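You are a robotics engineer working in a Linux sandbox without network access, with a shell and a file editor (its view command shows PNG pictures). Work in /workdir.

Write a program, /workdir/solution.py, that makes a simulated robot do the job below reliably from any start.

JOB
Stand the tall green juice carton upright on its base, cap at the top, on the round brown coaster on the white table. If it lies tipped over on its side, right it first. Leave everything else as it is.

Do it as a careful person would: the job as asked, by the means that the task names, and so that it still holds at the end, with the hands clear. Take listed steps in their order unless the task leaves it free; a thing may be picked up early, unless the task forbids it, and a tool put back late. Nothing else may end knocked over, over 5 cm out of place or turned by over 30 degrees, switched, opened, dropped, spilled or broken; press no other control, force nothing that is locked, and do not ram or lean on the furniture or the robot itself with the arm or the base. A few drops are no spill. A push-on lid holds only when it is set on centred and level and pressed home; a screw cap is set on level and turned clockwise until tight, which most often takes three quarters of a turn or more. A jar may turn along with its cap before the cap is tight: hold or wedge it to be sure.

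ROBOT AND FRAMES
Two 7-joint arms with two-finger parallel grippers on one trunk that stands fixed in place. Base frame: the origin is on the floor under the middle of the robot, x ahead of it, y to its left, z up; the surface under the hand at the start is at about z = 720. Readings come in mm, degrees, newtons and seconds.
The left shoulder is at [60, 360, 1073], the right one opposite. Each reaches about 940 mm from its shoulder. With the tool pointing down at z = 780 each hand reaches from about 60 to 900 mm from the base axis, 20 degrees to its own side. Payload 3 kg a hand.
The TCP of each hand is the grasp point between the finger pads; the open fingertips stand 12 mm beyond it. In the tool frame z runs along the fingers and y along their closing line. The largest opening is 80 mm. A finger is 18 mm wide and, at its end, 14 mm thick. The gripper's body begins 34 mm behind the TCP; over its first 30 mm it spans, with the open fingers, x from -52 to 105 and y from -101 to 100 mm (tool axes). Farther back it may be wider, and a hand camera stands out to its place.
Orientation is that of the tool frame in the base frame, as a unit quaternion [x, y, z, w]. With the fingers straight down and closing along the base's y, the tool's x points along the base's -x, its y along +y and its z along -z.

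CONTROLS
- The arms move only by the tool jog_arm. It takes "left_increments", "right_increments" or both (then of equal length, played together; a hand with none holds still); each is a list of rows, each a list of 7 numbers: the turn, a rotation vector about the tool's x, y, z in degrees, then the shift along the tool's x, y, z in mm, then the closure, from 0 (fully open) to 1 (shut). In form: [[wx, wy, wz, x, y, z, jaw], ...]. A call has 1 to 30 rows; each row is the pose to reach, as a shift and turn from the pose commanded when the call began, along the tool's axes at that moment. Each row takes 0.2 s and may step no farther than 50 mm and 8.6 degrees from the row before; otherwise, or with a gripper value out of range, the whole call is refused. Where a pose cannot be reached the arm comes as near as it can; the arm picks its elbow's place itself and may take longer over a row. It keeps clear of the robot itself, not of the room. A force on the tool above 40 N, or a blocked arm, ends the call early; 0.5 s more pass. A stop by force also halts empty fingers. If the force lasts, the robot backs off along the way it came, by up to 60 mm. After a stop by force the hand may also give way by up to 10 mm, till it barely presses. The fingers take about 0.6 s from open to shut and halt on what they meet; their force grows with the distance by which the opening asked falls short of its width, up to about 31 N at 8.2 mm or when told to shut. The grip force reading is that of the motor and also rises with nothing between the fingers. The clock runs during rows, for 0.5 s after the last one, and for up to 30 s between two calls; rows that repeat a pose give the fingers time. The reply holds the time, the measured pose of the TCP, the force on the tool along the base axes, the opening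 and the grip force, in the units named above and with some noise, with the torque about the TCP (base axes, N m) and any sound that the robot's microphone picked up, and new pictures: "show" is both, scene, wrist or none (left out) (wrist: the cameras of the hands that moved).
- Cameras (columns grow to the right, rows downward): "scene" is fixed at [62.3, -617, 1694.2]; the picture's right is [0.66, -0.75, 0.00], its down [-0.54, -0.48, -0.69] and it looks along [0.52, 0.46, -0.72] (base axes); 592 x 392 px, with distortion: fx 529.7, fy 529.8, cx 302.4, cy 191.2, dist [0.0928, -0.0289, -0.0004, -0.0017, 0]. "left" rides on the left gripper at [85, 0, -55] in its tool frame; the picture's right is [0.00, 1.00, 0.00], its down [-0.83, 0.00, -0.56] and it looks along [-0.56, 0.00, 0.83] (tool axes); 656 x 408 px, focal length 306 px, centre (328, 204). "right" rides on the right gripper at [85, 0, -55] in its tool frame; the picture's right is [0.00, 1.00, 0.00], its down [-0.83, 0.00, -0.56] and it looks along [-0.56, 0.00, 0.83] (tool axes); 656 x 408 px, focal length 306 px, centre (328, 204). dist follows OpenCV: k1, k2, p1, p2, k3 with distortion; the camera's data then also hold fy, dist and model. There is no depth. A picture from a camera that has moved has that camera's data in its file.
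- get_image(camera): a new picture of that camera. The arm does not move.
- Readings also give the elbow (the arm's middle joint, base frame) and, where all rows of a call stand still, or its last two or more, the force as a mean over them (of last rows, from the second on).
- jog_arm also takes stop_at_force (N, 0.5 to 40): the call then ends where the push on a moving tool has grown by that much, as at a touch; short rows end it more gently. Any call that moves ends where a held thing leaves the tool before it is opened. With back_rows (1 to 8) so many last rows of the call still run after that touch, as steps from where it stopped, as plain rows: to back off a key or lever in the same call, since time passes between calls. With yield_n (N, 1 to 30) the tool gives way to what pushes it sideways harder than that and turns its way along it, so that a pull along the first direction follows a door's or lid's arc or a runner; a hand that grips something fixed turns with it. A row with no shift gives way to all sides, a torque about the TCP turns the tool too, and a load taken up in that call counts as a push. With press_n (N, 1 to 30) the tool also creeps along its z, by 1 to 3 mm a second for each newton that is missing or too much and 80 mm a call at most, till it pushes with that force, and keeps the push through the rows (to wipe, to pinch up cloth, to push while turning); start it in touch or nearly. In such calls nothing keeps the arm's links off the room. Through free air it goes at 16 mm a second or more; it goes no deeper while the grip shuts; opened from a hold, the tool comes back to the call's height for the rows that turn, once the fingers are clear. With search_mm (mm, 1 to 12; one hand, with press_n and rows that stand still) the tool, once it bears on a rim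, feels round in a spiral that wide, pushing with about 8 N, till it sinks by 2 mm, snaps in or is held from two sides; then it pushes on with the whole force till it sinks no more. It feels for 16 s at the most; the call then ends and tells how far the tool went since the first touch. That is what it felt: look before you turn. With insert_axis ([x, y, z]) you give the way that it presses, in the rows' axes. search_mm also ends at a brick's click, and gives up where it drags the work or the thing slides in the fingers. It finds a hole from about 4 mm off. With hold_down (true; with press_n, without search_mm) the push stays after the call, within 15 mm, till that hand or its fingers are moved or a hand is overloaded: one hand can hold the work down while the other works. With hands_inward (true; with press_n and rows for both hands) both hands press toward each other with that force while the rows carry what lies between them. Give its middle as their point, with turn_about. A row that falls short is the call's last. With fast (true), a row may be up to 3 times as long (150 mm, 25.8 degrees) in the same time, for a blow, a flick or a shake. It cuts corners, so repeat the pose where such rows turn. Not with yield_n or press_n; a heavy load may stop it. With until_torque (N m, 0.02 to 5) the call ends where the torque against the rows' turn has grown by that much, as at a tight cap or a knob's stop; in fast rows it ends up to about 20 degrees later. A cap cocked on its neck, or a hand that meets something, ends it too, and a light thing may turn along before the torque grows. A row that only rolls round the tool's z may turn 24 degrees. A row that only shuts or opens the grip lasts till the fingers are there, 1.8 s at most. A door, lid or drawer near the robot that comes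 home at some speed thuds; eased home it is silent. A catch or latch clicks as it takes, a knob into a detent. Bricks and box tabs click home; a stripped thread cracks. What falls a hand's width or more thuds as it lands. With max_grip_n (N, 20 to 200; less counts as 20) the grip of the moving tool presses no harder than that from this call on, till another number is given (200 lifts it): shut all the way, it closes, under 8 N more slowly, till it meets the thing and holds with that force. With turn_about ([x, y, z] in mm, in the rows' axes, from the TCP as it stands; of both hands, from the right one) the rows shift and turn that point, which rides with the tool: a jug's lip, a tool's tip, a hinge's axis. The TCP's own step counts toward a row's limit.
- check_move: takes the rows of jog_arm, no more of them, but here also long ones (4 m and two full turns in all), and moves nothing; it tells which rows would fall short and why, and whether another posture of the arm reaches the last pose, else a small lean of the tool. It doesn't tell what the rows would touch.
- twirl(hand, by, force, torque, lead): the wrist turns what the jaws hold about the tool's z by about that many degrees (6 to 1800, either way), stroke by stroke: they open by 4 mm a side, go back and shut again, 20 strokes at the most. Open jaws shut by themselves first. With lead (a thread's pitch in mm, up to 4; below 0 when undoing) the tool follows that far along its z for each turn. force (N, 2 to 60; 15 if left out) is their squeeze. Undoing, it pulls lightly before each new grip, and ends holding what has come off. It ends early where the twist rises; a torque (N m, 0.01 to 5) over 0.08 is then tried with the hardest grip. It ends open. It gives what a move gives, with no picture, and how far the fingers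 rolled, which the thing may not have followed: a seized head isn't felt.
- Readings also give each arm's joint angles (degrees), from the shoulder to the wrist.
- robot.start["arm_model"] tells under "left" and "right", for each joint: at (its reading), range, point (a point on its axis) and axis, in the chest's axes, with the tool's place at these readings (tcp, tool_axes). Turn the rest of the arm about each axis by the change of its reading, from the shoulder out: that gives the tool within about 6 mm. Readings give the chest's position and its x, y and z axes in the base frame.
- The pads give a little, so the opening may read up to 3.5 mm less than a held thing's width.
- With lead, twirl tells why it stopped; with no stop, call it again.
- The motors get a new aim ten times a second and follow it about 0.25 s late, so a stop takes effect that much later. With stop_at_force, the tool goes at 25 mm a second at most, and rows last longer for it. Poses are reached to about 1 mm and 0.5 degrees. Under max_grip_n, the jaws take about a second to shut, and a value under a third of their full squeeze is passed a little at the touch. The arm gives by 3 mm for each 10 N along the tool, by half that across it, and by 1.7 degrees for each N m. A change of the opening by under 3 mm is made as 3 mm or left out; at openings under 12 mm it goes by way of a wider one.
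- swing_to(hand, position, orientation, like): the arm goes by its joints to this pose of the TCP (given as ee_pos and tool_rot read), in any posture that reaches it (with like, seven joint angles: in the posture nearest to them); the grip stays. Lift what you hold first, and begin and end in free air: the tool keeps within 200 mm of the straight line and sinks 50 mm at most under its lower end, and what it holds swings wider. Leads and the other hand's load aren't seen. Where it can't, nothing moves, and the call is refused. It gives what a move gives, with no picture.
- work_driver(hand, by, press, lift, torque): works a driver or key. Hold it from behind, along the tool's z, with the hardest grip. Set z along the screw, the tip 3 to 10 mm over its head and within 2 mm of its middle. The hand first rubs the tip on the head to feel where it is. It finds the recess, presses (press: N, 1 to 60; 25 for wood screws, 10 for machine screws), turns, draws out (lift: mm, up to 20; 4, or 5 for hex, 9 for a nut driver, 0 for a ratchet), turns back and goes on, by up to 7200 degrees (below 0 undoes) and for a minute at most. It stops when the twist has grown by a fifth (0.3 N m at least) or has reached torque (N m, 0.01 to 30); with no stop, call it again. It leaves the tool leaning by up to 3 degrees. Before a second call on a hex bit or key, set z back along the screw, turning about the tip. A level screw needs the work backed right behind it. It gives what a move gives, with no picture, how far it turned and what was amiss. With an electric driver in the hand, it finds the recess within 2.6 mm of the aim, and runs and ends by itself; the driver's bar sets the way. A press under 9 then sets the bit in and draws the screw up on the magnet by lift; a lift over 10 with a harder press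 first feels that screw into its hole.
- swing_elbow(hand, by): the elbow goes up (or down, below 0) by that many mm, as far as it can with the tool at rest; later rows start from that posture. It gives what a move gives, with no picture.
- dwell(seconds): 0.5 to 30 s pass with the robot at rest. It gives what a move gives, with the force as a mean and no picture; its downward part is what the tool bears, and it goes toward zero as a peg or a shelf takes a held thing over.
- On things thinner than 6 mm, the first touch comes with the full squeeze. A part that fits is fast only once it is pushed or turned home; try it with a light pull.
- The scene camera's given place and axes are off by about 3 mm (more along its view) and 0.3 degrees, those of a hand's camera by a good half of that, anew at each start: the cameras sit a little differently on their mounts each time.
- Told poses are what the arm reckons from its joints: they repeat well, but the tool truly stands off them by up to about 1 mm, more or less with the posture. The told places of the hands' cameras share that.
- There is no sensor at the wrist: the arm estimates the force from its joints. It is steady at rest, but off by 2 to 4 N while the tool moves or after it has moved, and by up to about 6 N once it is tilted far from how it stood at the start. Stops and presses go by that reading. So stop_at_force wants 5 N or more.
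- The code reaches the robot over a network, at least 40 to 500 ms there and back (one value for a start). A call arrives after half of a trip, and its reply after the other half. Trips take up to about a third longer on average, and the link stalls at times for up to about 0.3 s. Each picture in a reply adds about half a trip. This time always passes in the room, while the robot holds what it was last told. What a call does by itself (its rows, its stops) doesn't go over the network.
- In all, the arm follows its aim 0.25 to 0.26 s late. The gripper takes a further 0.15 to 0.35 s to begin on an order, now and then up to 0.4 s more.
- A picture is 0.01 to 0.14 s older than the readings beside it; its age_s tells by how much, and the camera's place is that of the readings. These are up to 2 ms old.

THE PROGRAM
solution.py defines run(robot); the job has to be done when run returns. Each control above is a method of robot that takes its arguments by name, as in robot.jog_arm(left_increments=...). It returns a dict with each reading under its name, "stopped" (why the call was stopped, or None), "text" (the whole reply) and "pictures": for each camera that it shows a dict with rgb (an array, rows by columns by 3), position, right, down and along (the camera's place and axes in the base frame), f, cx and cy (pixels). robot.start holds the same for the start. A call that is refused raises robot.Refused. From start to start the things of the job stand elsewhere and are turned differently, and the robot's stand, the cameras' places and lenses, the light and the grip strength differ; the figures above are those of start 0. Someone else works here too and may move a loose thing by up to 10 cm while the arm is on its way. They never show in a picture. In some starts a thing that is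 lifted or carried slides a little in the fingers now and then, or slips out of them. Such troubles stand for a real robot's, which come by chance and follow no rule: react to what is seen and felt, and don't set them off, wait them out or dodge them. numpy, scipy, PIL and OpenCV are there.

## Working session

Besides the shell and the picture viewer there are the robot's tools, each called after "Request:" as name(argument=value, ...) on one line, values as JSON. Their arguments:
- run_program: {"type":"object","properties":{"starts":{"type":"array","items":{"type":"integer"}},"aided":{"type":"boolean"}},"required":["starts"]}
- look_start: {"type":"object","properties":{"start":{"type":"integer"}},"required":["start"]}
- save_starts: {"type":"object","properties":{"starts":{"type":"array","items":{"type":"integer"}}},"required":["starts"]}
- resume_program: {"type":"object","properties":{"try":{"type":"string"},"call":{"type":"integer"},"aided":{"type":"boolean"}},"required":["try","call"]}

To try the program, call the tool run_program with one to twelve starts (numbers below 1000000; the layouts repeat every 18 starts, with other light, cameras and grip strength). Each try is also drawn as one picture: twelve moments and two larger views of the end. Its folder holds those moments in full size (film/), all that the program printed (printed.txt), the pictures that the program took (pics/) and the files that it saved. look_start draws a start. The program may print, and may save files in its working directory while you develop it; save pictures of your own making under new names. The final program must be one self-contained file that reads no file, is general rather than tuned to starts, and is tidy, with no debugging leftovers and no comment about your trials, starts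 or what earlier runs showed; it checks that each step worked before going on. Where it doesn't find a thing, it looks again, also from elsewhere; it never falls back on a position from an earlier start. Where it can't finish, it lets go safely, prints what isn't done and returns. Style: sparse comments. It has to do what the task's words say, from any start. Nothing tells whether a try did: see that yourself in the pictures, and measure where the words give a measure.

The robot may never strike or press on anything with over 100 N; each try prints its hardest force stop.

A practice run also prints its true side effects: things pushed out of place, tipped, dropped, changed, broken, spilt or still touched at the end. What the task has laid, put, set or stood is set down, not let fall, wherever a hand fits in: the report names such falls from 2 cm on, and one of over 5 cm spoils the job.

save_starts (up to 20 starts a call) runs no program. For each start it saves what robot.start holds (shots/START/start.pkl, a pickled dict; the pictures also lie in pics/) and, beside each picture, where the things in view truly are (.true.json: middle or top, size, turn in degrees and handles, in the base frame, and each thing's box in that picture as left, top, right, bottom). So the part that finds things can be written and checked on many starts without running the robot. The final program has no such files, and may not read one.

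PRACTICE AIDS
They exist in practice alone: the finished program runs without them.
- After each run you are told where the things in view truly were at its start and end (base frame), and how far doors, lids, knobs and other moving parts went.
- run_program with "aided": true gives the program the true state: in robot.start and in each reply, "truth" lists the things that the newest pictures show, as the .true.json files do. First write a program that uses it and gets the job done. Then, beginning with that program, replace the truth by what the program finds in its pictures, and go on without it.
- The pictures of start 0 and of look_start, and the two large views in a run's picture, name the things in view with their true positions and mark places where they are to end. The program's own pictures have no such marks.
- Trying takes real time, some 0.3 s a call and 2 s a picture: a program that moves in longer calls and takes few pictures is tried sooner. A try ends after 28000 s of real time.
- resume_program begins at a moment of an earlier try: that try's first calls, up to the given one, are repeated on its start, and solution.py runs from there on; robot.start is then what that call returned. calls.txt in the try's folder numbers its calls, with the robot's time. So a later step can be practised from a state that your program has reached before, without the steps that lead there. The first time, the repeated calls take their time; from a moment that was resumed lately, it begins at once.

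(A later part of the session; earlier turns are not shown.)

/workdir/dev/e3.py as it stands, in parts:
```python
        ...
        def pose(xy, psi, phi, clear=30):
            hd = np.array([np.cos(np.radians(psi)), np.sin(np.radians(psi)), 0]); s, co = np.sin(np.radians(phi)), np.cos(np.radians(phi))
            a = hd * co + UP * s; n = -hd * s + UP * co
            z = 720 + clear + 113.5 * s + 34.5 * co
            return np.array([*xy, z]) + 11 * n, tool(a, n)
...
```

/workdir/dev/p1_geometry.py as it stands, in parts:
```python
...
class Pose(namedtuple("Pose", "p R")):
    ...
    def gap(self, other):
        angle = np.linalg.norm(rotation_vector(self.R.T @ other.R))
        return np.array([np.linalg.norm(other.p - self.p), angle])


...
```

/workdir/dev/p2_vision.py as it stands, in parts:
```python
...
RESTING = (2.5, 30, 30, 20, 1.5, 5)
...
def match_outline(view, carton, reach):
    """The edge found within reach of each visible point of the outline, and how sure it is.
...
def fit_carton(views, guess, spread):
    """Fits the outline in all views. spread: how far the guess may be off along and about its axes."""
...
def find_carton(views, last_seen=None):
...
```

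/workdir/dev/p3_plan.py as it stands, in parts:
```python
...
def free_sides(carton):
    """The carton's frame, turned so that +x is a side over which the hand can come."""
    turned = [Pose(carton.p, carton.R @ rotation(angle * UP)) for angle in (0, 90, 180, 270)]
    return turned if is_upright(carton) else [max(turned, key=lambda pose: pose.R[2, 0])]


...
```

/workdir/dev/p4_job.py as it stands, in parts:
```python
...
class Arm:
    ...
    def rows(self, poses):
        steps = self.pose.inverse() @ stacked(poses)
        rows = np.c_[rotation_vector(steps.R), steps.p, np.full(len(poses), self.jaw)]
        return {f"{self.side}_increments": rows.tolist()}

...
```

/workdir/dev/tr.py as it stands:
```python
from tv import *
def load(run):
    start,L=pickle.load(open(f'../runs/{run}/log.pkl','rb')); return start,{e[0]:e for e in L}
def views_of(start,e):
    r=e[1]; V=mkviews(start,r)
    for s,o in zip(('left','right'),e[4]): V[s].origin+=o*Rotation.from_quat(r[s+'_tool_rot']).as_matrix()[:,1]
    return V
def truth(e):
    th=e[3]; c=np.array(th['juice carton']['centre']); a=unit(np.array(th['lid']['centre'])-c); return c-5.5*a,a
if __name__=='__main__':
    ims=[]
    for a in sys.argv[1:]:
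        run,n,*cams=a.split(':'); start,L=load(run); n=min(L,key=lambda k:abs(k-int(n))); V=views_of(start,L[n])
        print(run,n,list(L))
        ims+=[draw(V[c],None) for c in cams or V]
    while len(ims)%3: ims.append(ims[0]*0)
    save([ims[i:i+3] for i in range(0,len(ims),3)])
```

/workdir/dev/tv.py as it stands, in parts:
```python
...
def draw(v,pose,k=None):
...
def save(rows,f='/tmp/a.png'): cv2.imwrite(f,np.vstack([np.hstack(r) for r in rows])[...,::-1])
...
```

Request:
run_program(starts=[18,22,27,28,30,32,33,35], aided=true)

```text
start 18: the program ran to its end; ended at 100 s after 43 calls; force stops 0; side effects: none; picture: runs/009_start18/film.png
truly, at the start (base frame, mm): juice carton middle [810.0, -75.0, 754.0], turned 98.0 degrees; coaster middle [602.0, 15.0, 723.0], turned 157.0 degrees; tumbler middle [810.0, 115.0, 766.0], turned -90.0 degrees; lid middle [810.0, -190.0, 754.0], turned 98.0 degrees; near loop of the green cup middle [942.0, 180.0, 793.0], turned to 0.0 degrees (shut 0.0, open 160.0); short bendy straw middle [820.0, -240.0, 723.0], turned 0.0 degrees; short bendy straw middle [820.0, -262.0, 723.0], turned 3.0 degrees; short bendy straw middle [820.0, -284.0, 723.0], turned 6.0 degrees
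truly, at the end (base frame, mm): juice carton middle [604.0, 13.0, 842.0], turned 119.0 degrees; coaster middle [602.0, 15.0, 723.0], turned 157.0 degrees; lid middle [604.0, 13.0, 957.0], turned 119.0 degrees; short bendy straw middle [820.0, -240.0, 723.0], turned 0.0 degrees; short bendy straw middle [820.0, -262.0, 723.0], turned 3.0 degrees; short bendy straw middle [820.0, -284.0, 723.0], turned 6.0 degrees; tumbler middle [810.0, 115.0, 766.0], turned -90.0 degrees; near loop of the green cup middle [942.0, 180.0, 793.0], turned to 0.0 degrees (shut 0.0, open 160.0); green straw cup middle [984.0, 149.0, 772.0], turned -90.0 degrees
truly, parts that move: near loop of the green cup turns from 0 (shut) to 160 (open) degrees: 0 at the start, 0 to 0 on the way, 0 at the end
The carton stands on the coaster.

start 22: the program ran to its end; ended at 94 s after 43 calls; force stops 0; side effects: none; picture: runs/009_start22/film.png
truly, at the start (base frame, mm): juice carton middle [760.0, -75.0, 754.0], turned 98.0 degrees; coaster middle [532.0, -52.0, 723.0], turned -101.0 degrees; tumbler middle [760.0, 115.0, 766.0], turned -90.0 degrees; lid middle [760.0, -190.0, 754.0], turned 98.0 degrees; short bendy straw middle [770.0, -284.0, 723.0], turned 6.0 degrees; short bendy straw middle [770.0, -262.0, 723.0], turned 3.0 degrees; short bendy straw middle [770.0, -240.0, 723.0], turned 0.0 degrees; near loop of the green cup middle [892.0, 181.0, 793.0], turned to 0.0 degrees (shut 0.0, open 160.0); green straw cup middle [934.0, 149.0, 772.0], turned -90.0 degrees; straw bag middle [904.0, 332.0, 731.0]; far loop of the green cup middle [960.0, 115.0, 793.0], turned to 0.0 degrees (shut 0.0, open 160.0)
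truly, at the end (base frame, mm): juice carton middle [533.0, -54.0, 842.0], turned 106.0 degrees; coaster middle [532.0, -52.0, 723.0], turned -101.0 degrees; lid middle [533.0, -54.0, 957.0], turned 106.0 degrees; short bendy straw middle [770.0, -240.0, 723.0], turned 0.0 degrees; short bendy straw middle [770.0, -262.0, 723.0], turned 3.0 degrees; short bendy straw middle [770.0, -284.0, 723.0], turned 6.0 degrees; tumbler middle [760.0, 115.0, 766.0], turned -90.0 degrees
truly, parts that move: near loop of the green cup turns from 0 (shut) to 160 (open) degrees: 0 at the start, 0 to 0 on the way, 0 at the end; far loop of the green cup turns from 0 (shut) to 160 (open) degrees: 0 at the start, 0 to 0 on the way, 0 at the end
The carton stands on the coaster.

start 27: the program ran to its end; ended at 87 s after 39 calls; force stops 0; side effects: none; picture: runs/009_start27/film.png
truly, at the start (base frame, mm): juice carton middle [768.0, -184.0, 760.0], turned -161.0 degrees; coaster middle [723.0, -209.0, 724.0], turned -60.0 degrees; tumbler middle [760.0, 15.0, 766.0], turned -90.0 degrees; lid middle [768.0, -299.0, 763.0], turned -161.0 degrees; short bendy straw middle [770.0, -384.0, 723.0], turned 6.0 degrees; short bendy straw middle [770.0, -362.0, 723.0], turned 3.0 degrees; short bendy straw middle [770.0, -340.0, 723.0], turned 0.0 degrees
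truly, at the end (base frame, mm): juice carton middle [721.0, -210.0, 842.0], turned 104.0 degrees; coaster middle [723.0, -209.0, 723.0], turned -60.0 degrees; lid middle [721.0, -210.0, 957.0], turned 104.0 degrees; short bendy straw middle [770.0, -340.0, 723.0], turned 0.0 degrees; short bendy straw middle [770.0, -362.0, 723.0], turned 3.0 degrees; short bendy straw middle [770.0, -384.0, 723.0], turned 6.0 degrees; tumbler middle [1030.0, -513.0, 766.0], turned -90.0 degrees; tumbler middle [760.0, 15.0, 766.0], turned -90.0 degrees; teaspoon middle [900.0, -643.0, 727.0], turned -10.0 degrees; tumbler middle [1035.0, -613.0, 766.0], turned -90.0 degrees; far loop of the green cup middle [960.0, 15.0, 793.0], turned to 0.0 degrees (shut 0.0, open 160.0); near loop of the green cup middle [892.0, 81.0, 793.0], turned to 0.0 degrees (shut 0.0, open 160.0)
truly, parts that move: near loop of the green cup turns from 0 (shut) to 160 (open) degrees: 0 at the start, 0 to 0 on the way, 0 at the end; far loop of the green cup turns from 0 (shut) to 160 (open) degrees: 0 at the start, 0 to 0 on the way, 0 at the end
The carton stands on the coaster.

start 28: the program ran to its end; ended at 109 s after 41 calls; force stops 0; side effects: none; picture: runs/009_start28/film.png
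truly, at the start (base frame, mm): juice carton middle [710.0, -75.0, 754.0], turned 98.0 degrees; coaster middle [541.0, -7.0, 723.0], turned 156.0 degrees; lid middle [710.0, -189.0, 754.0], turned 98.0 degrees; short bendy straw middle [720.0, -262.0, 723.0], turned 3.0 degrees; short bendy straw middle [720.0, -284.0, 723.0], turned 6.0 degrees; short bendy straw middle [720.0, -240.0, 723.0], turned 0.0 degrees; tumbler middle [710.0, 115.0, 766.0], turned -90.0 degrees; near loop of the green cup middle [842.0, 181.0, 793.0], turned to 0.0 degrees (shut 0.0, open 160.0)
truly, at the end (base frame, mm): juice carton middle [542.0, -15.0, 842.0], turned 105.0 degrees; coaster middle [541.0, -7.0, 723.0], turned 156.0 degrees; lid middle [542.0, -15.0, 957.0], turned 105.0 degrees; short bendy straw middle [720.0, -240.0, 723.0], turned 0.0 degrees; short bendy straw middle [720.0, -262.0, 723.0], turned 3.0 degrees; short bendy straw middle [720.0, -284.0, 723.0], turned 6.0 degrees; tumbler middle [710.0, 115.0, 766.0], turned -90.0 degrees
truly, parts that move: near loop of the green cup turns from 0 (shut) to 160 (open) degrees: 0 at the start, 0 to 0 on the way, 0 at the end; far loop of the green cup turns from 0 (shut) to 160 (open) degrees: 0 at the start, 0 to 0 on the way, 0 at the end
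The carton stands on the coaster.

start 30: the program ran to its end; ended at 303 s after 137 calls; force stops 0; side effects: table coaster was pushed out of place; picture: runs/009_start30/film.png
truly, at the start (base frame, mm): juice carton middle [760.0, -125.0, 754.0], turned 98.0 degrees; coaster middle [664.0, -114.0, 723.0], turned -143.0 degrees; tumbler middle [760.0, 65.0, 766.0], turned -90.0 degrees; near loop of the green cup middle [892.0, 131.0, 793.0], turned to 0.0 degrees (shut 0.0, open 160.0); lid middle [760.0, -240.0, 754.0], turned 98.0 degrees; straw bag middle [904.0, 282.0, 731.0]; green straw cup middle [934.0, 99.0, 772.0], turned -90.0 degrees; short bendy straw middle [770.0, -290.0, 723.0], turned 0.0 degrees; short bendy straw middle [770.0, -312.0, 723.0], turned 3.0 degrees; short bendy straw middle [770.0, -334.0, 723.0], turned 6.0 degrees
truly, at the end (base frame, mm): juice carton middle [423.0, -146.0, 842.0], turned 139.0 degrees; coaster middle [421.0, -146.0, 723.0], turned -129.0 degrees; lid middle [423.0, -146.0, 957.0], turned 139.0 degrees; short bendy straw middle [770.0, -290.0, 723.0], turned 0.0 degrees; short bendy straw middle [770.0, -312.0, 723.0], turned 3.0 degrees; short bendy straw middle [770.0, -334.0, 723.0], turned 6.0 degrees; tumbler middle [760.0, 65.0, 766.0], turned -90.0 degrees
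truly, parts that move: near loop of the green cup turns from 0 (shut) to 160 (open) degrees: 0 at the start, 0 to 0 on the way, 0 at the end; far loop of the green cup turns from 0 (shut) to 160 (open) degrees: 0 at the start, 0 to 0 on the way, 0 at the end
Setback: stopped in row 5 (right hand): the held thing left the tool; the commanded pose is now the measured one
Setback: the carton has shifted in the fingers
Setback: stopped in row 5 (left hand): the held thing left the tool; the commanded pose is now the measured one
Setback: stopped in row 4 (right hand): the held thing left the tool; the commanded pose is now the measured one
The carton stands on the coaster.

start 32: the program ran to its end; ended at 570 s after 208 calls; force stops 0; side effects: none; picture: runs/009_start32/film.png
truly, at the start (base frame, mm): juice carton middle [760.0, -125.0, 754.0], turned 98.0 degrees; coaster middle [671.0, -180.0, 723.0], turned 93.0 degrees; lid middle [760.0, -240.0, 754.0], turned 98.0 degrees; short bendy straw middle [770.0, -334.0, 723.0], turned 6.0 degrees; short bendy straw middle [770.0, -312.0, 723.0], turned 3.0 degrees; short bendy straw middle [770.0, -290.0, 723.0], turned 0.0 degrees
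truly, at the end (base frame, mm): juice carton middle [672.0, -182.0, 842.0], turned -96.0 degrees; coaster middle [670.0, -183.0, 723.0], turned 93.0 degrees; lid middle [672.0, -182.0, 957.0], turned -96.0 degrees; tumbler middle [760.0, 65.0, 766.0], turned -90.0 degrees; near loop of the green cup middle [892.0, 131.0, 793.0], turned to 0.0 degrees (shut 0.0, open 160.0); green straw cup middle [934.0, 99.0, 772.0], turned -90.0 degrees; short bendy straw middle [770.0, -290.0, 723.0], turned 0.0 degrees; short bendy straw middle [770.0, -312.0, 723.0], turned 3.0 degrees; short bendy straw middle [770.0, -334.0, 723.0], turned 6.0 degrees
truly, parts that move: far loop of the green cup turns from 0 (shut) to 160 (open) degrees: 0 at the start, 0 to 0 on the way, 0 at the end; near loop of the green cup turns from 0 (shut) to 160 (open) degrees: 0 at the start, 0 to 0 on the way, 0 at the end
Setback: the carton has shifted in the fingers
Setback: the carton is not where it was
Setback: stopped in row 9 (right hand): the held thing left the tool; the commanded pose is now the measured one
Setback: the carton is not where it was
Setback: the carton is not where it was
Setback: the carton is not where it was
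Setback: the carton is not where it was
Setback: the carton is not where it was
Setback: the carton is not where it was
Setback: the carton is not where it was
Setback: the carton is not where it was
The carton stands on the coaster.

start 33: the program ran to its end; ended at 83 s after 39 calls; force stops 0; side effects: none; picture: runs/009_start33/film.png
truly, at the start (base frame, mm): juice carton middle [710.0, -125.0, 754.0], turned 98.0 degrees; coaster middle [552.0, -118.0, 723.0], turned -75.0 degrees; tumbler middle [710.0, 65.0, 766.0], turned -90.0 degrees; near loop of the green cup middle [842.0, 131.0, 793.0], turned to 0.0 degrees (shut 0.0, open 160.0); green straw cup middle [884.0, 99.0, 772.0], turned -90.0 degrees; lid middle [710.0, -240.0, 754.0], turned 98.0 degrees; straw bag middle [854.0, 282.0, 731.0]; short bendy straw middle [720.0, -312.0, 723.0], turned 3.0 degrees; short bendy straw middle [720.0, -334.0, 723.0], turned 6.0 degrees; short bendy straw middle [720.0, -290.0, 723.0], turned 0.0 degrees
truly, at the end (base frame, mm): juice carton middle [554.0, -117.0, 842.0], turned 105.0 degrees; coaster middle [552.0, -118.0, 723.0], turned -75.0 degrees; lid middle [554.0, -117.0, 957.0], turned 105.0 degrees; short bendy straw middle [720.0, -290.0, 723.0], turned 0.0 degrees; short bendy straw middle [720.0, -312.0, 723.0], turned 3.0 degrees; short bendy straw middle [720.0, -334.0, 723.0], turned 6.0 degrees; tumbler middle [710.0, 65.0, 766.0], turned -90.0 degrees; near loop of the green cup middle [842.0, 131.0, 793.0], turned to 0.0 degrees (shut 0.0, open 160.0); green straw cup middle [884.0, 99.0, 772.0], turned -90.0 degrees
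truly, parts that move: near loop of the green cup turns from 0 (shut) to 160 (open) degrees: 0 at the start, 0 to 0 on the way, 0 at the end
The carton stands on the coaster.

start 35: the program ran to its end; ended at 125 s after 55 calls; force stops 0; side effects: none; picture: runs/009_start35/film.png
truly, at the start (base frame, mm): juice carton middle [760.0, -125.0, 754.0], turned 98.0 degrees; coaster middle [607.0, -36.0, 723.0], turned 111.0 degrees; tumbler middle [760.0, 65.0, 766.0], turned -90.0 degrees; lid middle [760.0, -240.0, 754.0], turned 98.0 degrees; short bendy straw middle [770.0, -290.0, 723.0], turned 0.0 degrees; short bendy straw middle [770.0, -312.0, 723.0], turned 3.0 degrees; short bendy straw middle [770.0, -334.0, 723.0], turned 6.0 degrees
truly, at the end (base frame, mm): juice carton middle [605.0, -35.0, 842.0], turned 105.0 degrees; coaster middle [607.0, -36.0, 723.0], turned 111.0 degrees; lid middle [605.0, -35.0, 957.0], turned 105.0 degrees; short bendy straw middle [770.0, -290.0, 723.0], turned 0.0 degrees; short bendy straw middle [770.0, -312.0, 723.0], turned 3.0 degrees; short bendy straw middle [770.0, -334.0, 723.0], turned 6.0 degrees; tumbler middle [760.0, 65.0, 766.0], turned -90.0 degrees; near loop of the green cup middle [892.0, 131.0, 793.0], turned to 0.0 degrees (shut 0.0, open 160.0); green straw cup middle [934.0, 99.0, 772.0], turned -90.0 degrees; tumbler middle [998.0, -340.0, 766.0], turned -90.0 degrees
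truly, parts that move: far loop of the green cup turns from 0 (shut) to 160 (open) degrees: 0 at the start, 0 to 0 on the way, 0 at the end; near loop of the green cup turns from 0 (shut) to 160 (open) degrees: 0 at the start, 0 to 0 on the way, 0 at the end
Setback: the carton is not where it was
The carton stands on the coaster.
```

```bash
cd /workdir/runs; grep -v 'check:' 009_start30/txt.txt | grep -v '^  #' | grep -v TRACK | cut -c1-175; grep 'stopped' 009_start30/txt.txt | cut -c1-150
```

```text
SURVEY [ 762.1 -121.2  752.7] [  -3. -100.    1.] (92, 5) ERR [ 2.1 -1.7 -1.3] 1.6 true [ 760.  -119.5  754. ] [   0. -100.    0.] coaster [ 666. -116.] [664.0, -114.0, 723.0]
PLAN right d9.0 s11.0 lean20.0 cam -1.0 cost 2.0 [ 666. -116.] head -91.0 119.0
HOLD [ 762. -117.  -91.    0.   30.] d14.3 s9.5 lean19.8 (34, 0) True [ 666. -112.] ERR [ 0.2  2.1 -4.3] 1.1 true [ 762.1 -119.5  754. ] [  -2. -100.    0.]
  !! MOVED coaster [664.0, -114.0, 723.0] [597.0, -69.0, 723.0]
SURVEY [ 785.6 -119.1  751.7] [  -1. -100.    0.] (99, 9) ERR [ 3.6  0.4 -2.3] 0.5 true [ 782.  -119.5  754. ] [   0. -100.    0.] coaster [600. -70.] [597.0, -69.0, 723.0]
PLAN right d4.0 s11.0 lean10.0 cam -1.0 cost 0.8 [600. -70.] head -90.0 120.0
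HOLD [ 783. -116.  -90.    0.   30.] d8.0 s9.2 lean9.4 (29, 2) True [600. -66.] ERR [ 0.2  2.1 -3.9] 0.6 true [ 783.  -118.5  754. ] [   0. -100.    0.]
HOLD [ 783. -116.  -90.    0.   30.] d8.4 s9.8 lean9.1 (31, 0) True [600. -66.] ERR [ 0.   2.9 -4. ] 0.7 true [ 784.  -118.5  783. ] [   0. -100.   -1.]
HOLD [ 722. -100.  -90.    0.   30.] d7.9 s8.4 lean9.4 (32, 0) True [600. -66.] ERR [-0.3  1.4 -4.6] 0.1 true [ 722.  -103.5  789. ] [  -1. -100.    1.]
HOLD [661. -85. -90.   0.  30.] d14.1 s5.7 lean-6.4 (48, 2) True [602. -66.] ERR [ 0.   1.8 -2.5] 0.6 true [661.  -85.7 782.5] [  0. -96. -28.]
  !! MOVED coaster [597.0, -69.0, 723.0] [568.0, -70.0, 723.0]
SURVEY [658.3 -83.1 752. ] [  -2. -100.    0.] (127, 2) ERR [ 4.2  0.4 -2. ] 0.4 true [654.1 -83.5 754. ] [  -2. -100.    0.] coaster [570. -70.] [568.0, -70.0, 723.0]
PLAN left d4.0 s11.0 lean10.0 cam -1.0 cost 0.4 [570. -70.] head -91.0 -106.0
HOLD [655. -82. -91.   0.  30.] d6.7 s11.6 lean9.8 (29, 3) True [570. -70.] ERR [ 0.3  1.8 -1.2] 0.7 true [654.1 -83.5 754. ] [  -2. -100.    0.]
HOLD [655. -82. -91.   0.  30.] d6.9 s11.9 lean9.8 (31, 5) True [568. -68.] ERR [ 0.3  2.2 -1.3] 0.6 true [654.1 -83.5 784. ] [  -2. -100.    0.]
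  !! MOVED coaster [568.0, -70.0, 723.0] [540.0, -77.0, 723.0]
SURVEY [621.2 -81.8 754.1] [  -1. -100.    0.] (124, 12) ERR [0.2 0.7 0.1] 0.4 true [621.  -82.5 754. ] [  -1. -100.    0.] coaster [542. -78.] [540.0, -77.0, 723.0]
PLAN right d4.0 s11.0 lean10.0 cam -1.0 cost 0.9 [585.3 -53. ] head -91.0 104.0
HOLD [622. -79. -91.   0.  30.] d8.6 s9.3 lean9.1 (33, 2) True [542. -76.] ERR [ 0.5  2.1 -4.4] 0.7 true [621.  -82.5 754. ] [  -1. -100.    0.]
HOLD [622. -79. -91.   0.  30.] d9.0 s8.8 lean8.7 (42, 0) True [542. -76.] ERR [ 0.1  1.4 -4.7] 1.2 true [622.  -82.5 783. ] [  -1. -100.    0.]
HOLD [585. -53. -91.   0.  30.] d8.7 s9.0 lean8.9 (52, 1) True [544. -74.] ERR [ 0.2  1.5 -4.4] 0.8 true [585.1 -54.5 789. ] [  -2. -100.    1.]
HOLD [585. -53. -26.   0.  30.] d12.4 s4.2 lean7.2 (35, 2) True [544. -74.] ERR [ 2.8 -1.3 -4.3] 0.3 true [586.1 -53.6 785.1] [ 90. -44.  -3.]
HOLD [585. -53.  39.   0.  30.] d12.9 s5.0 lean6.3 (28, 4) True [544. -74.] ERR [ 1.8  0.9 -5.1] 0.6 true [582.7 -54.5 788. ] [77. 63.  0.]
HOLD [585. -53. 104.   0.  30.] d12.8 s5.7 lean6.4 (27, 5) True [544. -74.] ERR [ 0.3  0.6 -4.5] 0.9 true [585.3 -54.3 788.9] [-24.  97.   2.]
HOLD [585. -53. 104.  30.  30.] d12.3 s6.3 lean7.3 (29, 8) True [544. -74.] ERR [-0.7  2.6 -3.4] 0.3 true [586.2 -55.6 838.2] [-22.  83.  51.]
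  !! MOVED coaster [540.0, -77.0, 723.0] [421.0, -146.0, 723.0]
SURVEY [581.7 -11.4 752.2] [-32.  95.  -1.] (120, 4) ERR [ 1.9  0.8 -1.8] 0.3 true [579.8 -12.2 754. ] [-32.  95.   0.] coaster [ 424. -146.] [421.0, -146.0, 723.0]
PLAN right d4.0 s11.0 lean10.0 cam -1.0 cost 1.0 [ 574. -146.] head 109.0 139.0
HOLD [579.  -9. 109.   0.  30.] d7.3 s11.5 lean9.9 (28, 4) True [ 420. -144.] ERR [-0.9  2.  -4. ] 0.7 true [579.8 -12.2 754. ] [-32.  95.   0.]
HOLD [579.  -9. 109.   0.  30.] d7.2 s11.2 lean10.1 (31, 5) True [ 420. -144.] ERR [-0.3  2.4 -3.8] 0.3 true [579.8 -12.2 784. ] [-32.  95.  -1.]
HOLD [576. -78. 109.   0.  30.] d7.0 s11.3 lean10.0 (31, 4) True [ 420. -144.] ERR [-1.   2.  -3.5] 0.6 true [576.8 -80.2 787. ] [-32.  95.   1.]
HOLD [ 574. -146.  109.    0.   30.] d7.2 s12.1 lean10.0 (32, 4) True [ 420. -144.] ERR [-0.3  2.  -3.7] 0.7 true [ 574.7 -148.2  788. ] [-31.  95.   1.]
HOLD [ 574. -146.  139.    0.   30.] d11.0 s15.5 lean10.8 (46, 1) True [ 420. -144.] ERR [ 1.  -1.4 -5. ] 1.0 true [ 575.1 -146.7  784.8] [-75.  67.   4.]
HOLD [ 574. -146.  139.   30.   30.] d9.3 s8.3 lean16.3 (34, 8) True [ 420. -142.] ERR [-6.3  5.1  0.3] 0.3 true [ 575.4 -146.9  838.8] [-62.  53.  58.]
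HOLD [ 574. -146.  139.   60.   30.] d9.5 s7.9 lean16.2 (56, 6) True [ 420. -142.] ERR [-5.1  5.   3.8] 0.5 true [ 579.1 -150.8  861.2] [-38.  33.  87.]
HOLD [ 574. -146.  139.   90.   30.] d9.8 s15.7 lean15.6 (63, 3) True [ 420. -144.] ERR [-2.8  2.3 -0.9] 0.9 true [ 576.  -149.   852.5] [  1.   0. 100.]
HOLD [ 524. -146.  139.   90.   30.] d9.5 s15.7 lean15.9 (46, 3) True [ 420. -144.] ERR [-2.7  2.5 -0.3] 0.6 true [ 527.  -148.   861.5] [  1.  -1. 100.]
HOLD [ 474. -146.  139.   90.   30.] d9.0 s16.2 lean16.0 (44, 3) True [ 420. -144.] ERR [-2.4  2.5 -1.4] 0.7 true [ 476.9 -149.   862.5] [  2.   0. 100.]
HOLD [ 424. -146.  139.   90.   30.] d9.0 s16.0 lean16.1 (43, 2) True [ 420. -144.] ERR [-2.2  2.  -0.8] 0.6 true [ 426.  -148.   861.5] [  1.  -1. 100.]
HOLD [ 420. -144.  139.   90.   20.] d8.6 s16.0 lean16.3 (43, 2) True [ 420. -144.] ERR [-2.1  2.  -1.4] 0.2 true [ 423.  -146.   852.5] [  1.   0. 100.]
HOLD [ 420. -144.  139.   90.   20.] d8.8 s15.5 lean16.1 (38, 1) True [ 420. -144.] ERR [-2.6  1.9 -1. ] 0.2 true [ 423.  -146.   837.5] [  0.   0. 100.]
SURVEY [ 422.7 -146.5  836.1] [  1.   0. 100.] (48, 2) ERR [-0.3 -0.5 -0.4] 0.3 true [ 423.  -146.   836.5] [  0.   0. 100.] coaster [ 420. -144.] [421.0, -146.0, 723.0]
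  #12 t33 r jog_a5 [ 764. -127.  802.] q [10 52  7 84 22 39 87] w 0.0 F [0.7, -1.2, -0.1] stopped in row 5 (right hand): the held thing left the tool;
  #61 t137 l jog_a5 [617. -90. 802.] q [ 34  53   9  78 -18  56 -40] w 30.2 F [-0.6, 2.1, 7.0] stopped in row 5 (left hand): the held thing left the t
  #90 t207 r jog_a9 [586. -56. 861.] q [-28  44  54 119  -4  30 -84] w 14.3 F [1.9, 0.7, -1.2] stopped in row 4 (right hand): the held thing left the 
  #130 t293 r jog_a30 [ 427. -150.  852.] q [ -37   45   46  124   24   76 -142] w 65.7 F [1.8, 0.0, -8.3] stopped in row 19 (right hand): the force o
```

View /workdir/runs/009_start30/film.png

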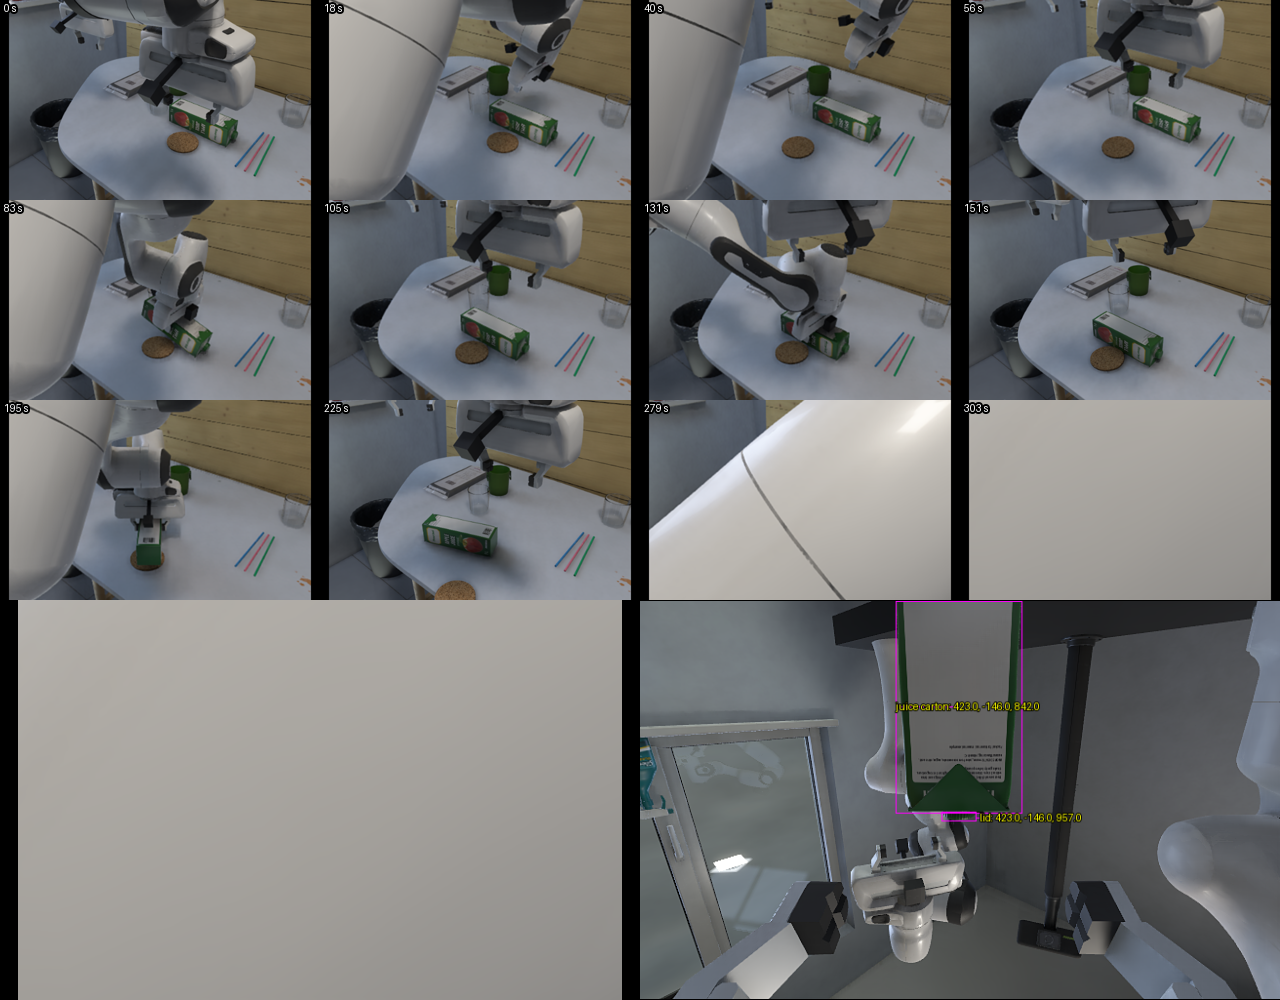

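```bash
cd /workdir/runs; grep -v 'check:' 009_start32/txt.txt | grep -v '^  #' | cut -c1-165 | awk 'NR>9' | head -42; echo; grep -v '^  #' 009_start35/txt.txt | head -7 | cut -c1-170; grep HOLD 009_start28/txt.txt | tail -4 | cut -c1-150
```

```text
HOLD [ 672. -130.  -20.    0.   30.] d20.4 s15.0 lean20.1 (35, 8) True [ 672. -184.] ERR [-2.3  0.6  0.8] 0.7 true [ 669.8 -129.1  778. ] [ 94. -35.   1.]
SURVEY [ 673.4 -116.1  756.4] [ 93. -36.   0.] (109, 20) ERR [ 0.6  2.  -2.7] 0.7 true [ 672.9 -118.   759. ] [ 93. -35.  -1.] coaster [ 670. -178.] [671.0, -180.0, 
PLAN left d3.0 s11.0 lean0.0 cam 1.0 cost 2.4 [ 645.  -134.7] head -21.0 9.0
TRACK [ 674.5 -113.2  756.1] roll [1.7 4. ] (65, 20) off 0.6 ERR [ 1.6  4.8 -3. ] 0.3 true [ 672.9 -118.   759. ] [ 93. -35.  -1.]
TRACK [ 674.4 -115.6  757.3] roll [2.4 5.7] (57, 10) off 0.6 ERR [ 1.5  2.5 -1.7] 0.3 true [ 672.9 -118.   759. ] [ 93. -35.  -1.]
SURVEY [ 674.6 -116.3  755.1] [ 94. -35.  -1.] (107, 26) ERR [ 0.8  1.7 -2.9] 0.6 true [ 673.8 -118.1  758. ] [ 94. -35.   0.] coaster [ 670. -184.] [670.0, -182.0, 
PLAN right d4.0 s11.0 lean10.0 cam -1.0 cost 1.5 [ 670. -134.] head -20.0 85.0
TRACK [ 673.4 -117.9  758.9] roll [ 4.6 11.2] (48, 4) off -1.4 ERR [-0.5  0.2  0.9] 0.4 true [ 673.8 -118.1  758. ] [ 94. -35.   0.]
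TRACK [ 671.4 -117.3  761.3] roll [ 5.8 13.6] (45, 2) off -1.4 ERR [-2.5  0.8  3.3] 0.7 true [ 673.8 -118.1  758. ] [ 94. -35.   0.]
TRACK [ 671.6 -116.7  761.2] roll [ 5.8 13.6] (35, 1) off -1.4 ERR [-2.3  1.4  3.2] 0.9 true [ 673.8 -118.1  758. ] [ 94. -35.   0.]
HOLD [ 672. -117.  -20.    0.   30.] d6.0 s10.2 lean10.0 (32, 5) True [ 668. -184.] ERR [-2.   0.4  1.6] 0.7 true [ 673.8 -118.1  758. ] [ 94. -35.   0.]
HOLD [ 672. -117.  -20.    0.   30.] d5.7 s10.8 lean10.3 (32, 2) True [ 666. -184.] ERR [-2.9  1.6  1. ] 13.8 true [ 674.  -119.2  788.4] [ 91. -33. -25.]
HOLD [ 670. -134.  -20.    0.   30.] d6.8 s10.1 lean9.9 (31, 9) True [ 666. -184.] ERR [-1.6  1.7 -0.2] 14.3 true [ 671.7 -135.9  783.2] [ 96. -20. -21.]
HOLD [ 670. -134.   32.    0.   30.] d7.2 s11.1 lean9.8 (48, 11) True [ 666. -184.] ERR [-2.9 -1.7  0.2] 0.5 true [ 672.4 -133.   784. ] [84. 54.  1.]
HOLD [ 670. -134.   85.    0.   30.] d8.6 s10.4 lean8.7 (27, 7) True [ 666. -184.] ERR [-0.1 -3.4 -0.2] 2.0 true [ 670.5 -130.5  782.9] [  9. 100.   2.]
SURVEY [672.1 -86.8 757.3] [ 10. 100.  -2.] (93, 29) ERR [-1.4  1.6 -1. ] 1.3 true [673.4 -88.5 758.2] [10. 99. -4.] coaster [ 668. -180.] [670.0, -183.0, 723.0]
PLAN left d4.0 s11.0 lean10.0 cam -1.0 cost 2.0 [618.  -93.4] head 85.0 -95.0
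TRACK [673.8 -91.5 760.8] roll [0.1 2.2] (54, 10) off 1.7 ERR [ 0.3 -3.1  2.5] 0.3 true [673.4 -88.5 758.2] [10. 99. -4.]
SURVEY [672.2 -90.  760.3] [ 9. 99. -4.] (107, 11) ERR [-1.2 -1.6  2.1] 0.7 true [673.4 -88.5 758.2] [10. 99. -4.] coaster [ 670. -184.] [670.0, -183.0, 723.0]
PLAN left d4.0 s11.0 lean10.0 cam -1.0 cost 2.4 [620.  -97.4] head 85.0 -95.0
TRACK [673.6 -90.9 761.9] roll [0.5 2.9] (54, 10) off 1.7 ERR [ 0.2 -2.4  3.7] 0.5 true [673.4 -88.5 758.2] [10. 99. -4.]
SURVEY [671.8 -89.9 761. ] [10. 99. -5.] (106, 16) ERR [-1.7 -1.4  2.7] 0.6 true [673.4 -88.5 758.2] [10. 99. -4.] coaster [ 670. -184.] [670.0, -183.0, 723.0]
PLAN left d4.0 s11.0 lean10.0 cam -1.0 cost 2.5 [620.  -97.4] head 85.0 -95.0
TRACK [673.8 -91.  762.2] roll [0.1 3. ] (54, 11) off 1.8 ERR [ 0.3 -2.5  3.9] 0.5 true [673.4 -88.5 758.2] [10. 99. -4.]
SURVEY [672.1 -89.6 761. ] [ 9. 99. -5.] (107, 19) ERR [-1.3 -1.1  2.8] 0.7 true [673.4 -88.5 758.2] [10. 99. -4.] coaster [ 670. -184.] [670.0, -183.0, 723.0]
PLAN left d4.0 s11.0 lean10.0 cam -1.0 cost 2.5 [620.  -97.4] head 85.0 -95.0
TRACK [673.8 -90.6 762.1] roll [0.5 3.2] (54, 11) off 1.7 ERR [ 0.4 -2.1  3.9] 0.8 true [673.4 -88.5 758.2] [10. 99. -4.]
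SURVEY [672.  -89.9 761.1] [10. 99. -5.] (104, 16) ERR [-1.4 -1.4  2.8] 0.6 true [673.4 -88.5 758.2] [10. 99. -4.] coaster [ 670. -184.] [670.0, -183.0, 723.0]
PLAN left d4.0 s11.0 lean10.0 cam -1.0 cost 2.8 [620.  -97.4] head 84.0 -96.0
TRACK [673.6 -90.9 762.3] roll [0.4 3.2] (54, 11) off 1.7 ERR [ 0.2 -2.5  4.1] 0.8 true [673.4 -88.5 758.2] [10. 99. -4.]
SURVEY [671.4 -90.2 761.2] [10. 99. -5.] (106, 15) ERR [-2.  -1.7  3. ] 0.7 true [673.4 -88.5 758.2] [10. 99. -4.] coaster [ 670. -184.] [670.0, -183.0, 723.0]
PLAN left d4.0 s11.0 lean10.0 cam -1.0 cost 2.2 [620.  -97.4] head 84.0 -96.0
TRACK [673.5 -91.2 762.5] roll [0.7 3.1] (54, 11) off 1.7 ERR [ 0.1 -2.8  4.2] 0.7 true [673.4 -88.5 758.2] [10. 99. -4.]
SURVEY [672.  -89.9 761.3] [10. 99. -5.] (103, 17) ERR [-1.5 -1.4  3.1] 0.6 true [673.4 -88.5 758.2] [10. 99. -4.] coaster [ 670. -184.] [670.0, -183.0, 723.0]
PLAN left d4.0 s11.0 lean10.0 cam -1.0 cost 1.7 [620.  -97.4] head 84.0 -96.0
TRACK [673.9 -91.5 762.6] roll [-0.1  3.1] (54, 11) off 1.7 ERR [ 0.4 -3.   4.4] 0.6 true [673.4 -88.5 758.2] [10. 99. -4.]
SURVEY [672.  -89.9 761.2] [10. 99. -5.] (109, 13) ERR [-1.4 -1.4  2.9] 0.6 true [673.4 -88.5 758.2] [10. 99. -4.] coaster [ 670. -184.] [670.0, -183.0, 723.0]
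PLAN left d4.0 s11.0 lean10.0 cam -1.0 cost 2.2 [620.  -97.4] head 84.0 -96.0
TRACK [673.9 -91.1 762.4] roll [0.1 3. ] (54, 11) off 1.7 ERR [ 0.4 -2.6  4.1] 0.6 true [673.4 -88.5 758.2] [10. 99. -4.]
SURVEY [671.8 -90.2 761.2] [10. 99. -5.] (110, 12) ERR [-1.6 -1.7  3. ] 0.6 true [673.4 -88.5 758.2] [10. 99. -4.] coaster [ 670. -184.] [670.0, -183.0, 723.0]
PLAN left d4.0 s11.0 lean10.0 cam -1.0 cost 2.8 [ 583.4 -134. ] head 84.0 -96.0
TRACK [673.6 -90.6 762.5] roll [0.6 3.2] (54, 11) off 1.5 ERR [ 0.1 -2.2  4.3] 0.8 true [673.4 -88.5 758.2] [10. 99. -4.]

SURVEY [ 758.9 -119.2  754.5] [   1. -100.   -2.] (88, 6) ERR [-1.1  0.3  0.5] 1.0 true [ 760.  -119.5  754. ] [   0. -100.    0.] coaster [608. -36.] [607.0, -36.0, 723.
PLAN right d4.0 s11.0 lean10.0 cam -1.0 cost 1.1 [608. -86.] head -90.0 105.0
TRACK [ 757.8 -119.4  756.9] roll [ 1.9 -1. ] (83, 5) off 2.6 ERR [-2.2  0.1  2.9] 1.1 true [ 760.  -119.5  754. ] [   0. -100.    0.]
TRACK [ 757.7 -118.6  757.7] roll [ 5.2 -0.9] (55, 6) off 2.6 ERR [-2.3  0.9  3.7] 1.0 true [ 760.  -119.5  754. ] [   0. -100.    0.]
SURVEY [ 757.6 -121.2  754.4] [  -0. -100.   -1.] (108, 9) ERR [-2.4 -1.7  0.4] 0.7 true [ 760.  -119.5  754. ] [   0. -100.    0.] coaster [606. -34.] [607.0, -36.0, 723
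PLAN right d4.0 s11.0 lean10.0 cam -1.0 cost 1.0 [631.  -77.3] head -90.0 105.0
TRACK [ 757.7 -119.3  757. ] roll [ 1.6 -1. ] (83, 4) off 2.3 ERR [-2.3  0.2  3. ] 1.1 true [ 760.  -119.5  754. ] [   0. -100.    0.]
HOLD [542. -10. 104.  60.  30.] d14.0 s11.6 lean23.6 (53, 10) True [540.  -6.] ERR [-1.7  4.5 -1.4] 3.2 true [542.7 -10.7 870.3] [-13.  49.  86.]
HOLD [542. -10. 104.  90.  30.] d17.2 s6.8 lean19.5 (52, 6) True [540.  -8.] ERR [-1.8  7.3  5.3] 0.8 true [543.  -14.3 859.5] [ -1.   5. 100.]
HOLD [540.  -8. 104.  90.  20.] d16.8 s7.8 lean19.8 (52, 3) True [540.  -6.] ERR [-1.2  7.   4.4] 0.7 true [542.  -16.  845.5] [  1.  -1. 100.]
HOLD [540.  -8. 104.  90.  20.] d16.9 s7.0 lean19.1 (52, 1) True [540.  -6.] ERR [-2.1  6.6  4.7] 1.1 true [542.  -15.  837.5] [  0.  -1. 100.]
```

```bash
cd /workdir/dev; grep -A7 -m2 'PLAN left d4' ../runs/009_start32/txt.txt | tail -7 | cut -c1-140; cat > t1.py <<'E'
from tr import *
run,n0=sys.argv[1],int(sys.argv[2]); start,L=load(run); ks=[k for k in L if k>=n0][:int(sys.argv[3])]; rows=[]; pose=None
for k in ks:
    V=views_of(start,L[k]); vs=list(V.values())
    if 'scene' in V: pose=find_carton(vs); print(k,'survey',pose.p); pose=free_sides(pose)[0]; continue
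    f=fit_carton(vs,pose,RESTING); print(k,f[1:],f.pose.p-truth(L[k])[0],f.pose.gap(pose),f.pose.R[:2,0]*57.3,[[int((m[3]==x).sum()) for x in (1,.5,0)] for m in [match_outline(v,f.pose,4) for v in vs]]); pose=f.pose
    rows.append([draw(v,pose) for v in vs])
save(rows)
E
grep -n 'SURVEY' ../runs/009_start32/txt.txt | head -0; python3 tr.py 009_start32:1 | cut -c1-400
```

```text
  #87 t240 l jog_a18 [673. -75. 903.] q [ 40  45 -10  79  22  54 105] w 80.1 F [-1.3, -0.1, 0.0] 
TRACK [673.6 -90.9 761.9] roll [0.5 2.9] (54, 10) off 1.7 ERR [ 0.2 -2.4  3.7] 0.5 true [673.4 -88.5 758.2] [10. 99. -4.]
  #89 t245 l jog_a7 [675. -77. 820.] q [ 40  53  -8  78  24  46 103] w 80.1 F [-0.3, 0.3, 1.4] 
  #91 t248 l jog_a4 [675. -77. 820.] q [ 40  53  -8  78  24  46 103] w 80.1 F [-0.1, 0.4, 1.2] 
  #92 t250 l jog_a4 [675. -77. 820.] q [ 40  53  -8  78  24  46 103] w 80.1 F [-0.1, 0.3, 1.3] 
  #93 t252 l jog_a8 [678. -55. 913.] q [ 40  42 -11  82  24  53 103] w 80.1 F [-0.9, -1.4, 0.1] 
  #94 t254 l jog_a3 [ 679.  -47. 1012.] q [ 40  36 -13  78  21  63 105] w 80.1 F [-1.4, -0.1, 0.6] 
009_start32 1 [1, 5, 7, 9, 11, 13, 15, 17, 19, 30, 34, 36, 38, 46, 50, 52, 54, 56, 58, 60, 62, 64, 71, 75, 77, 84, 88, 90, 97, 100, 102, 109, 112, 114, 121, 124, 126, 133, 136, 138, 145, 148, 150, 157, 160, 162, 169, 172, 174, 176, 178, 180, 182, 184, 186, 188, 190, 192, 194, 196, 198, 200, 202, 204, 208]
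```

```bash
cd /workdir/dev; python3 t1.py 009_start32 84 3; cp /tmp/a.png /tmp/b.png; python3 t1.py 009_start35 1 4; python3 -c "
import cv2,numpy as np
a,b=cv2.imread('/tmp/a.png'),cv2.imread('/tmp/b.png'); cv2.imwrite('/tmp/a.png',np.vstack([b,a[408:]]))"
```

```text
84 survey [672.7 -90.1 757.6]
88 (55, 9) [ 0.3 -2.9  2.6] [3.6 1. ] [0.  2.1] [[16, 16, 9], [40, 0, 0]]
90 (35, 7) [ 2.3 10.1  2.5] [13.2  1.5] [-1.3  2.8] [[14, 9, 1], [26, 0, 0]]
1 survey [ 758.9 -119.2  754.5]
5 (83, 4) [-3.7  0.5  3.3] [3.8 1. ] [ 0.9 -1.1] [[40, 0, 0], [43, 19, 4]]
7 (55, 6) [-2.3  0.9  3.7] [1.6 4. ] [ 4.8 -1. ] [[26, 0, 0], [30, 20, 6]]
9 (25, 19) [0.2 1.1 3. ] [2.6 0.3] [ 5.1 -0.9] [[12, 0, 0], [17, 0, 17]]
```

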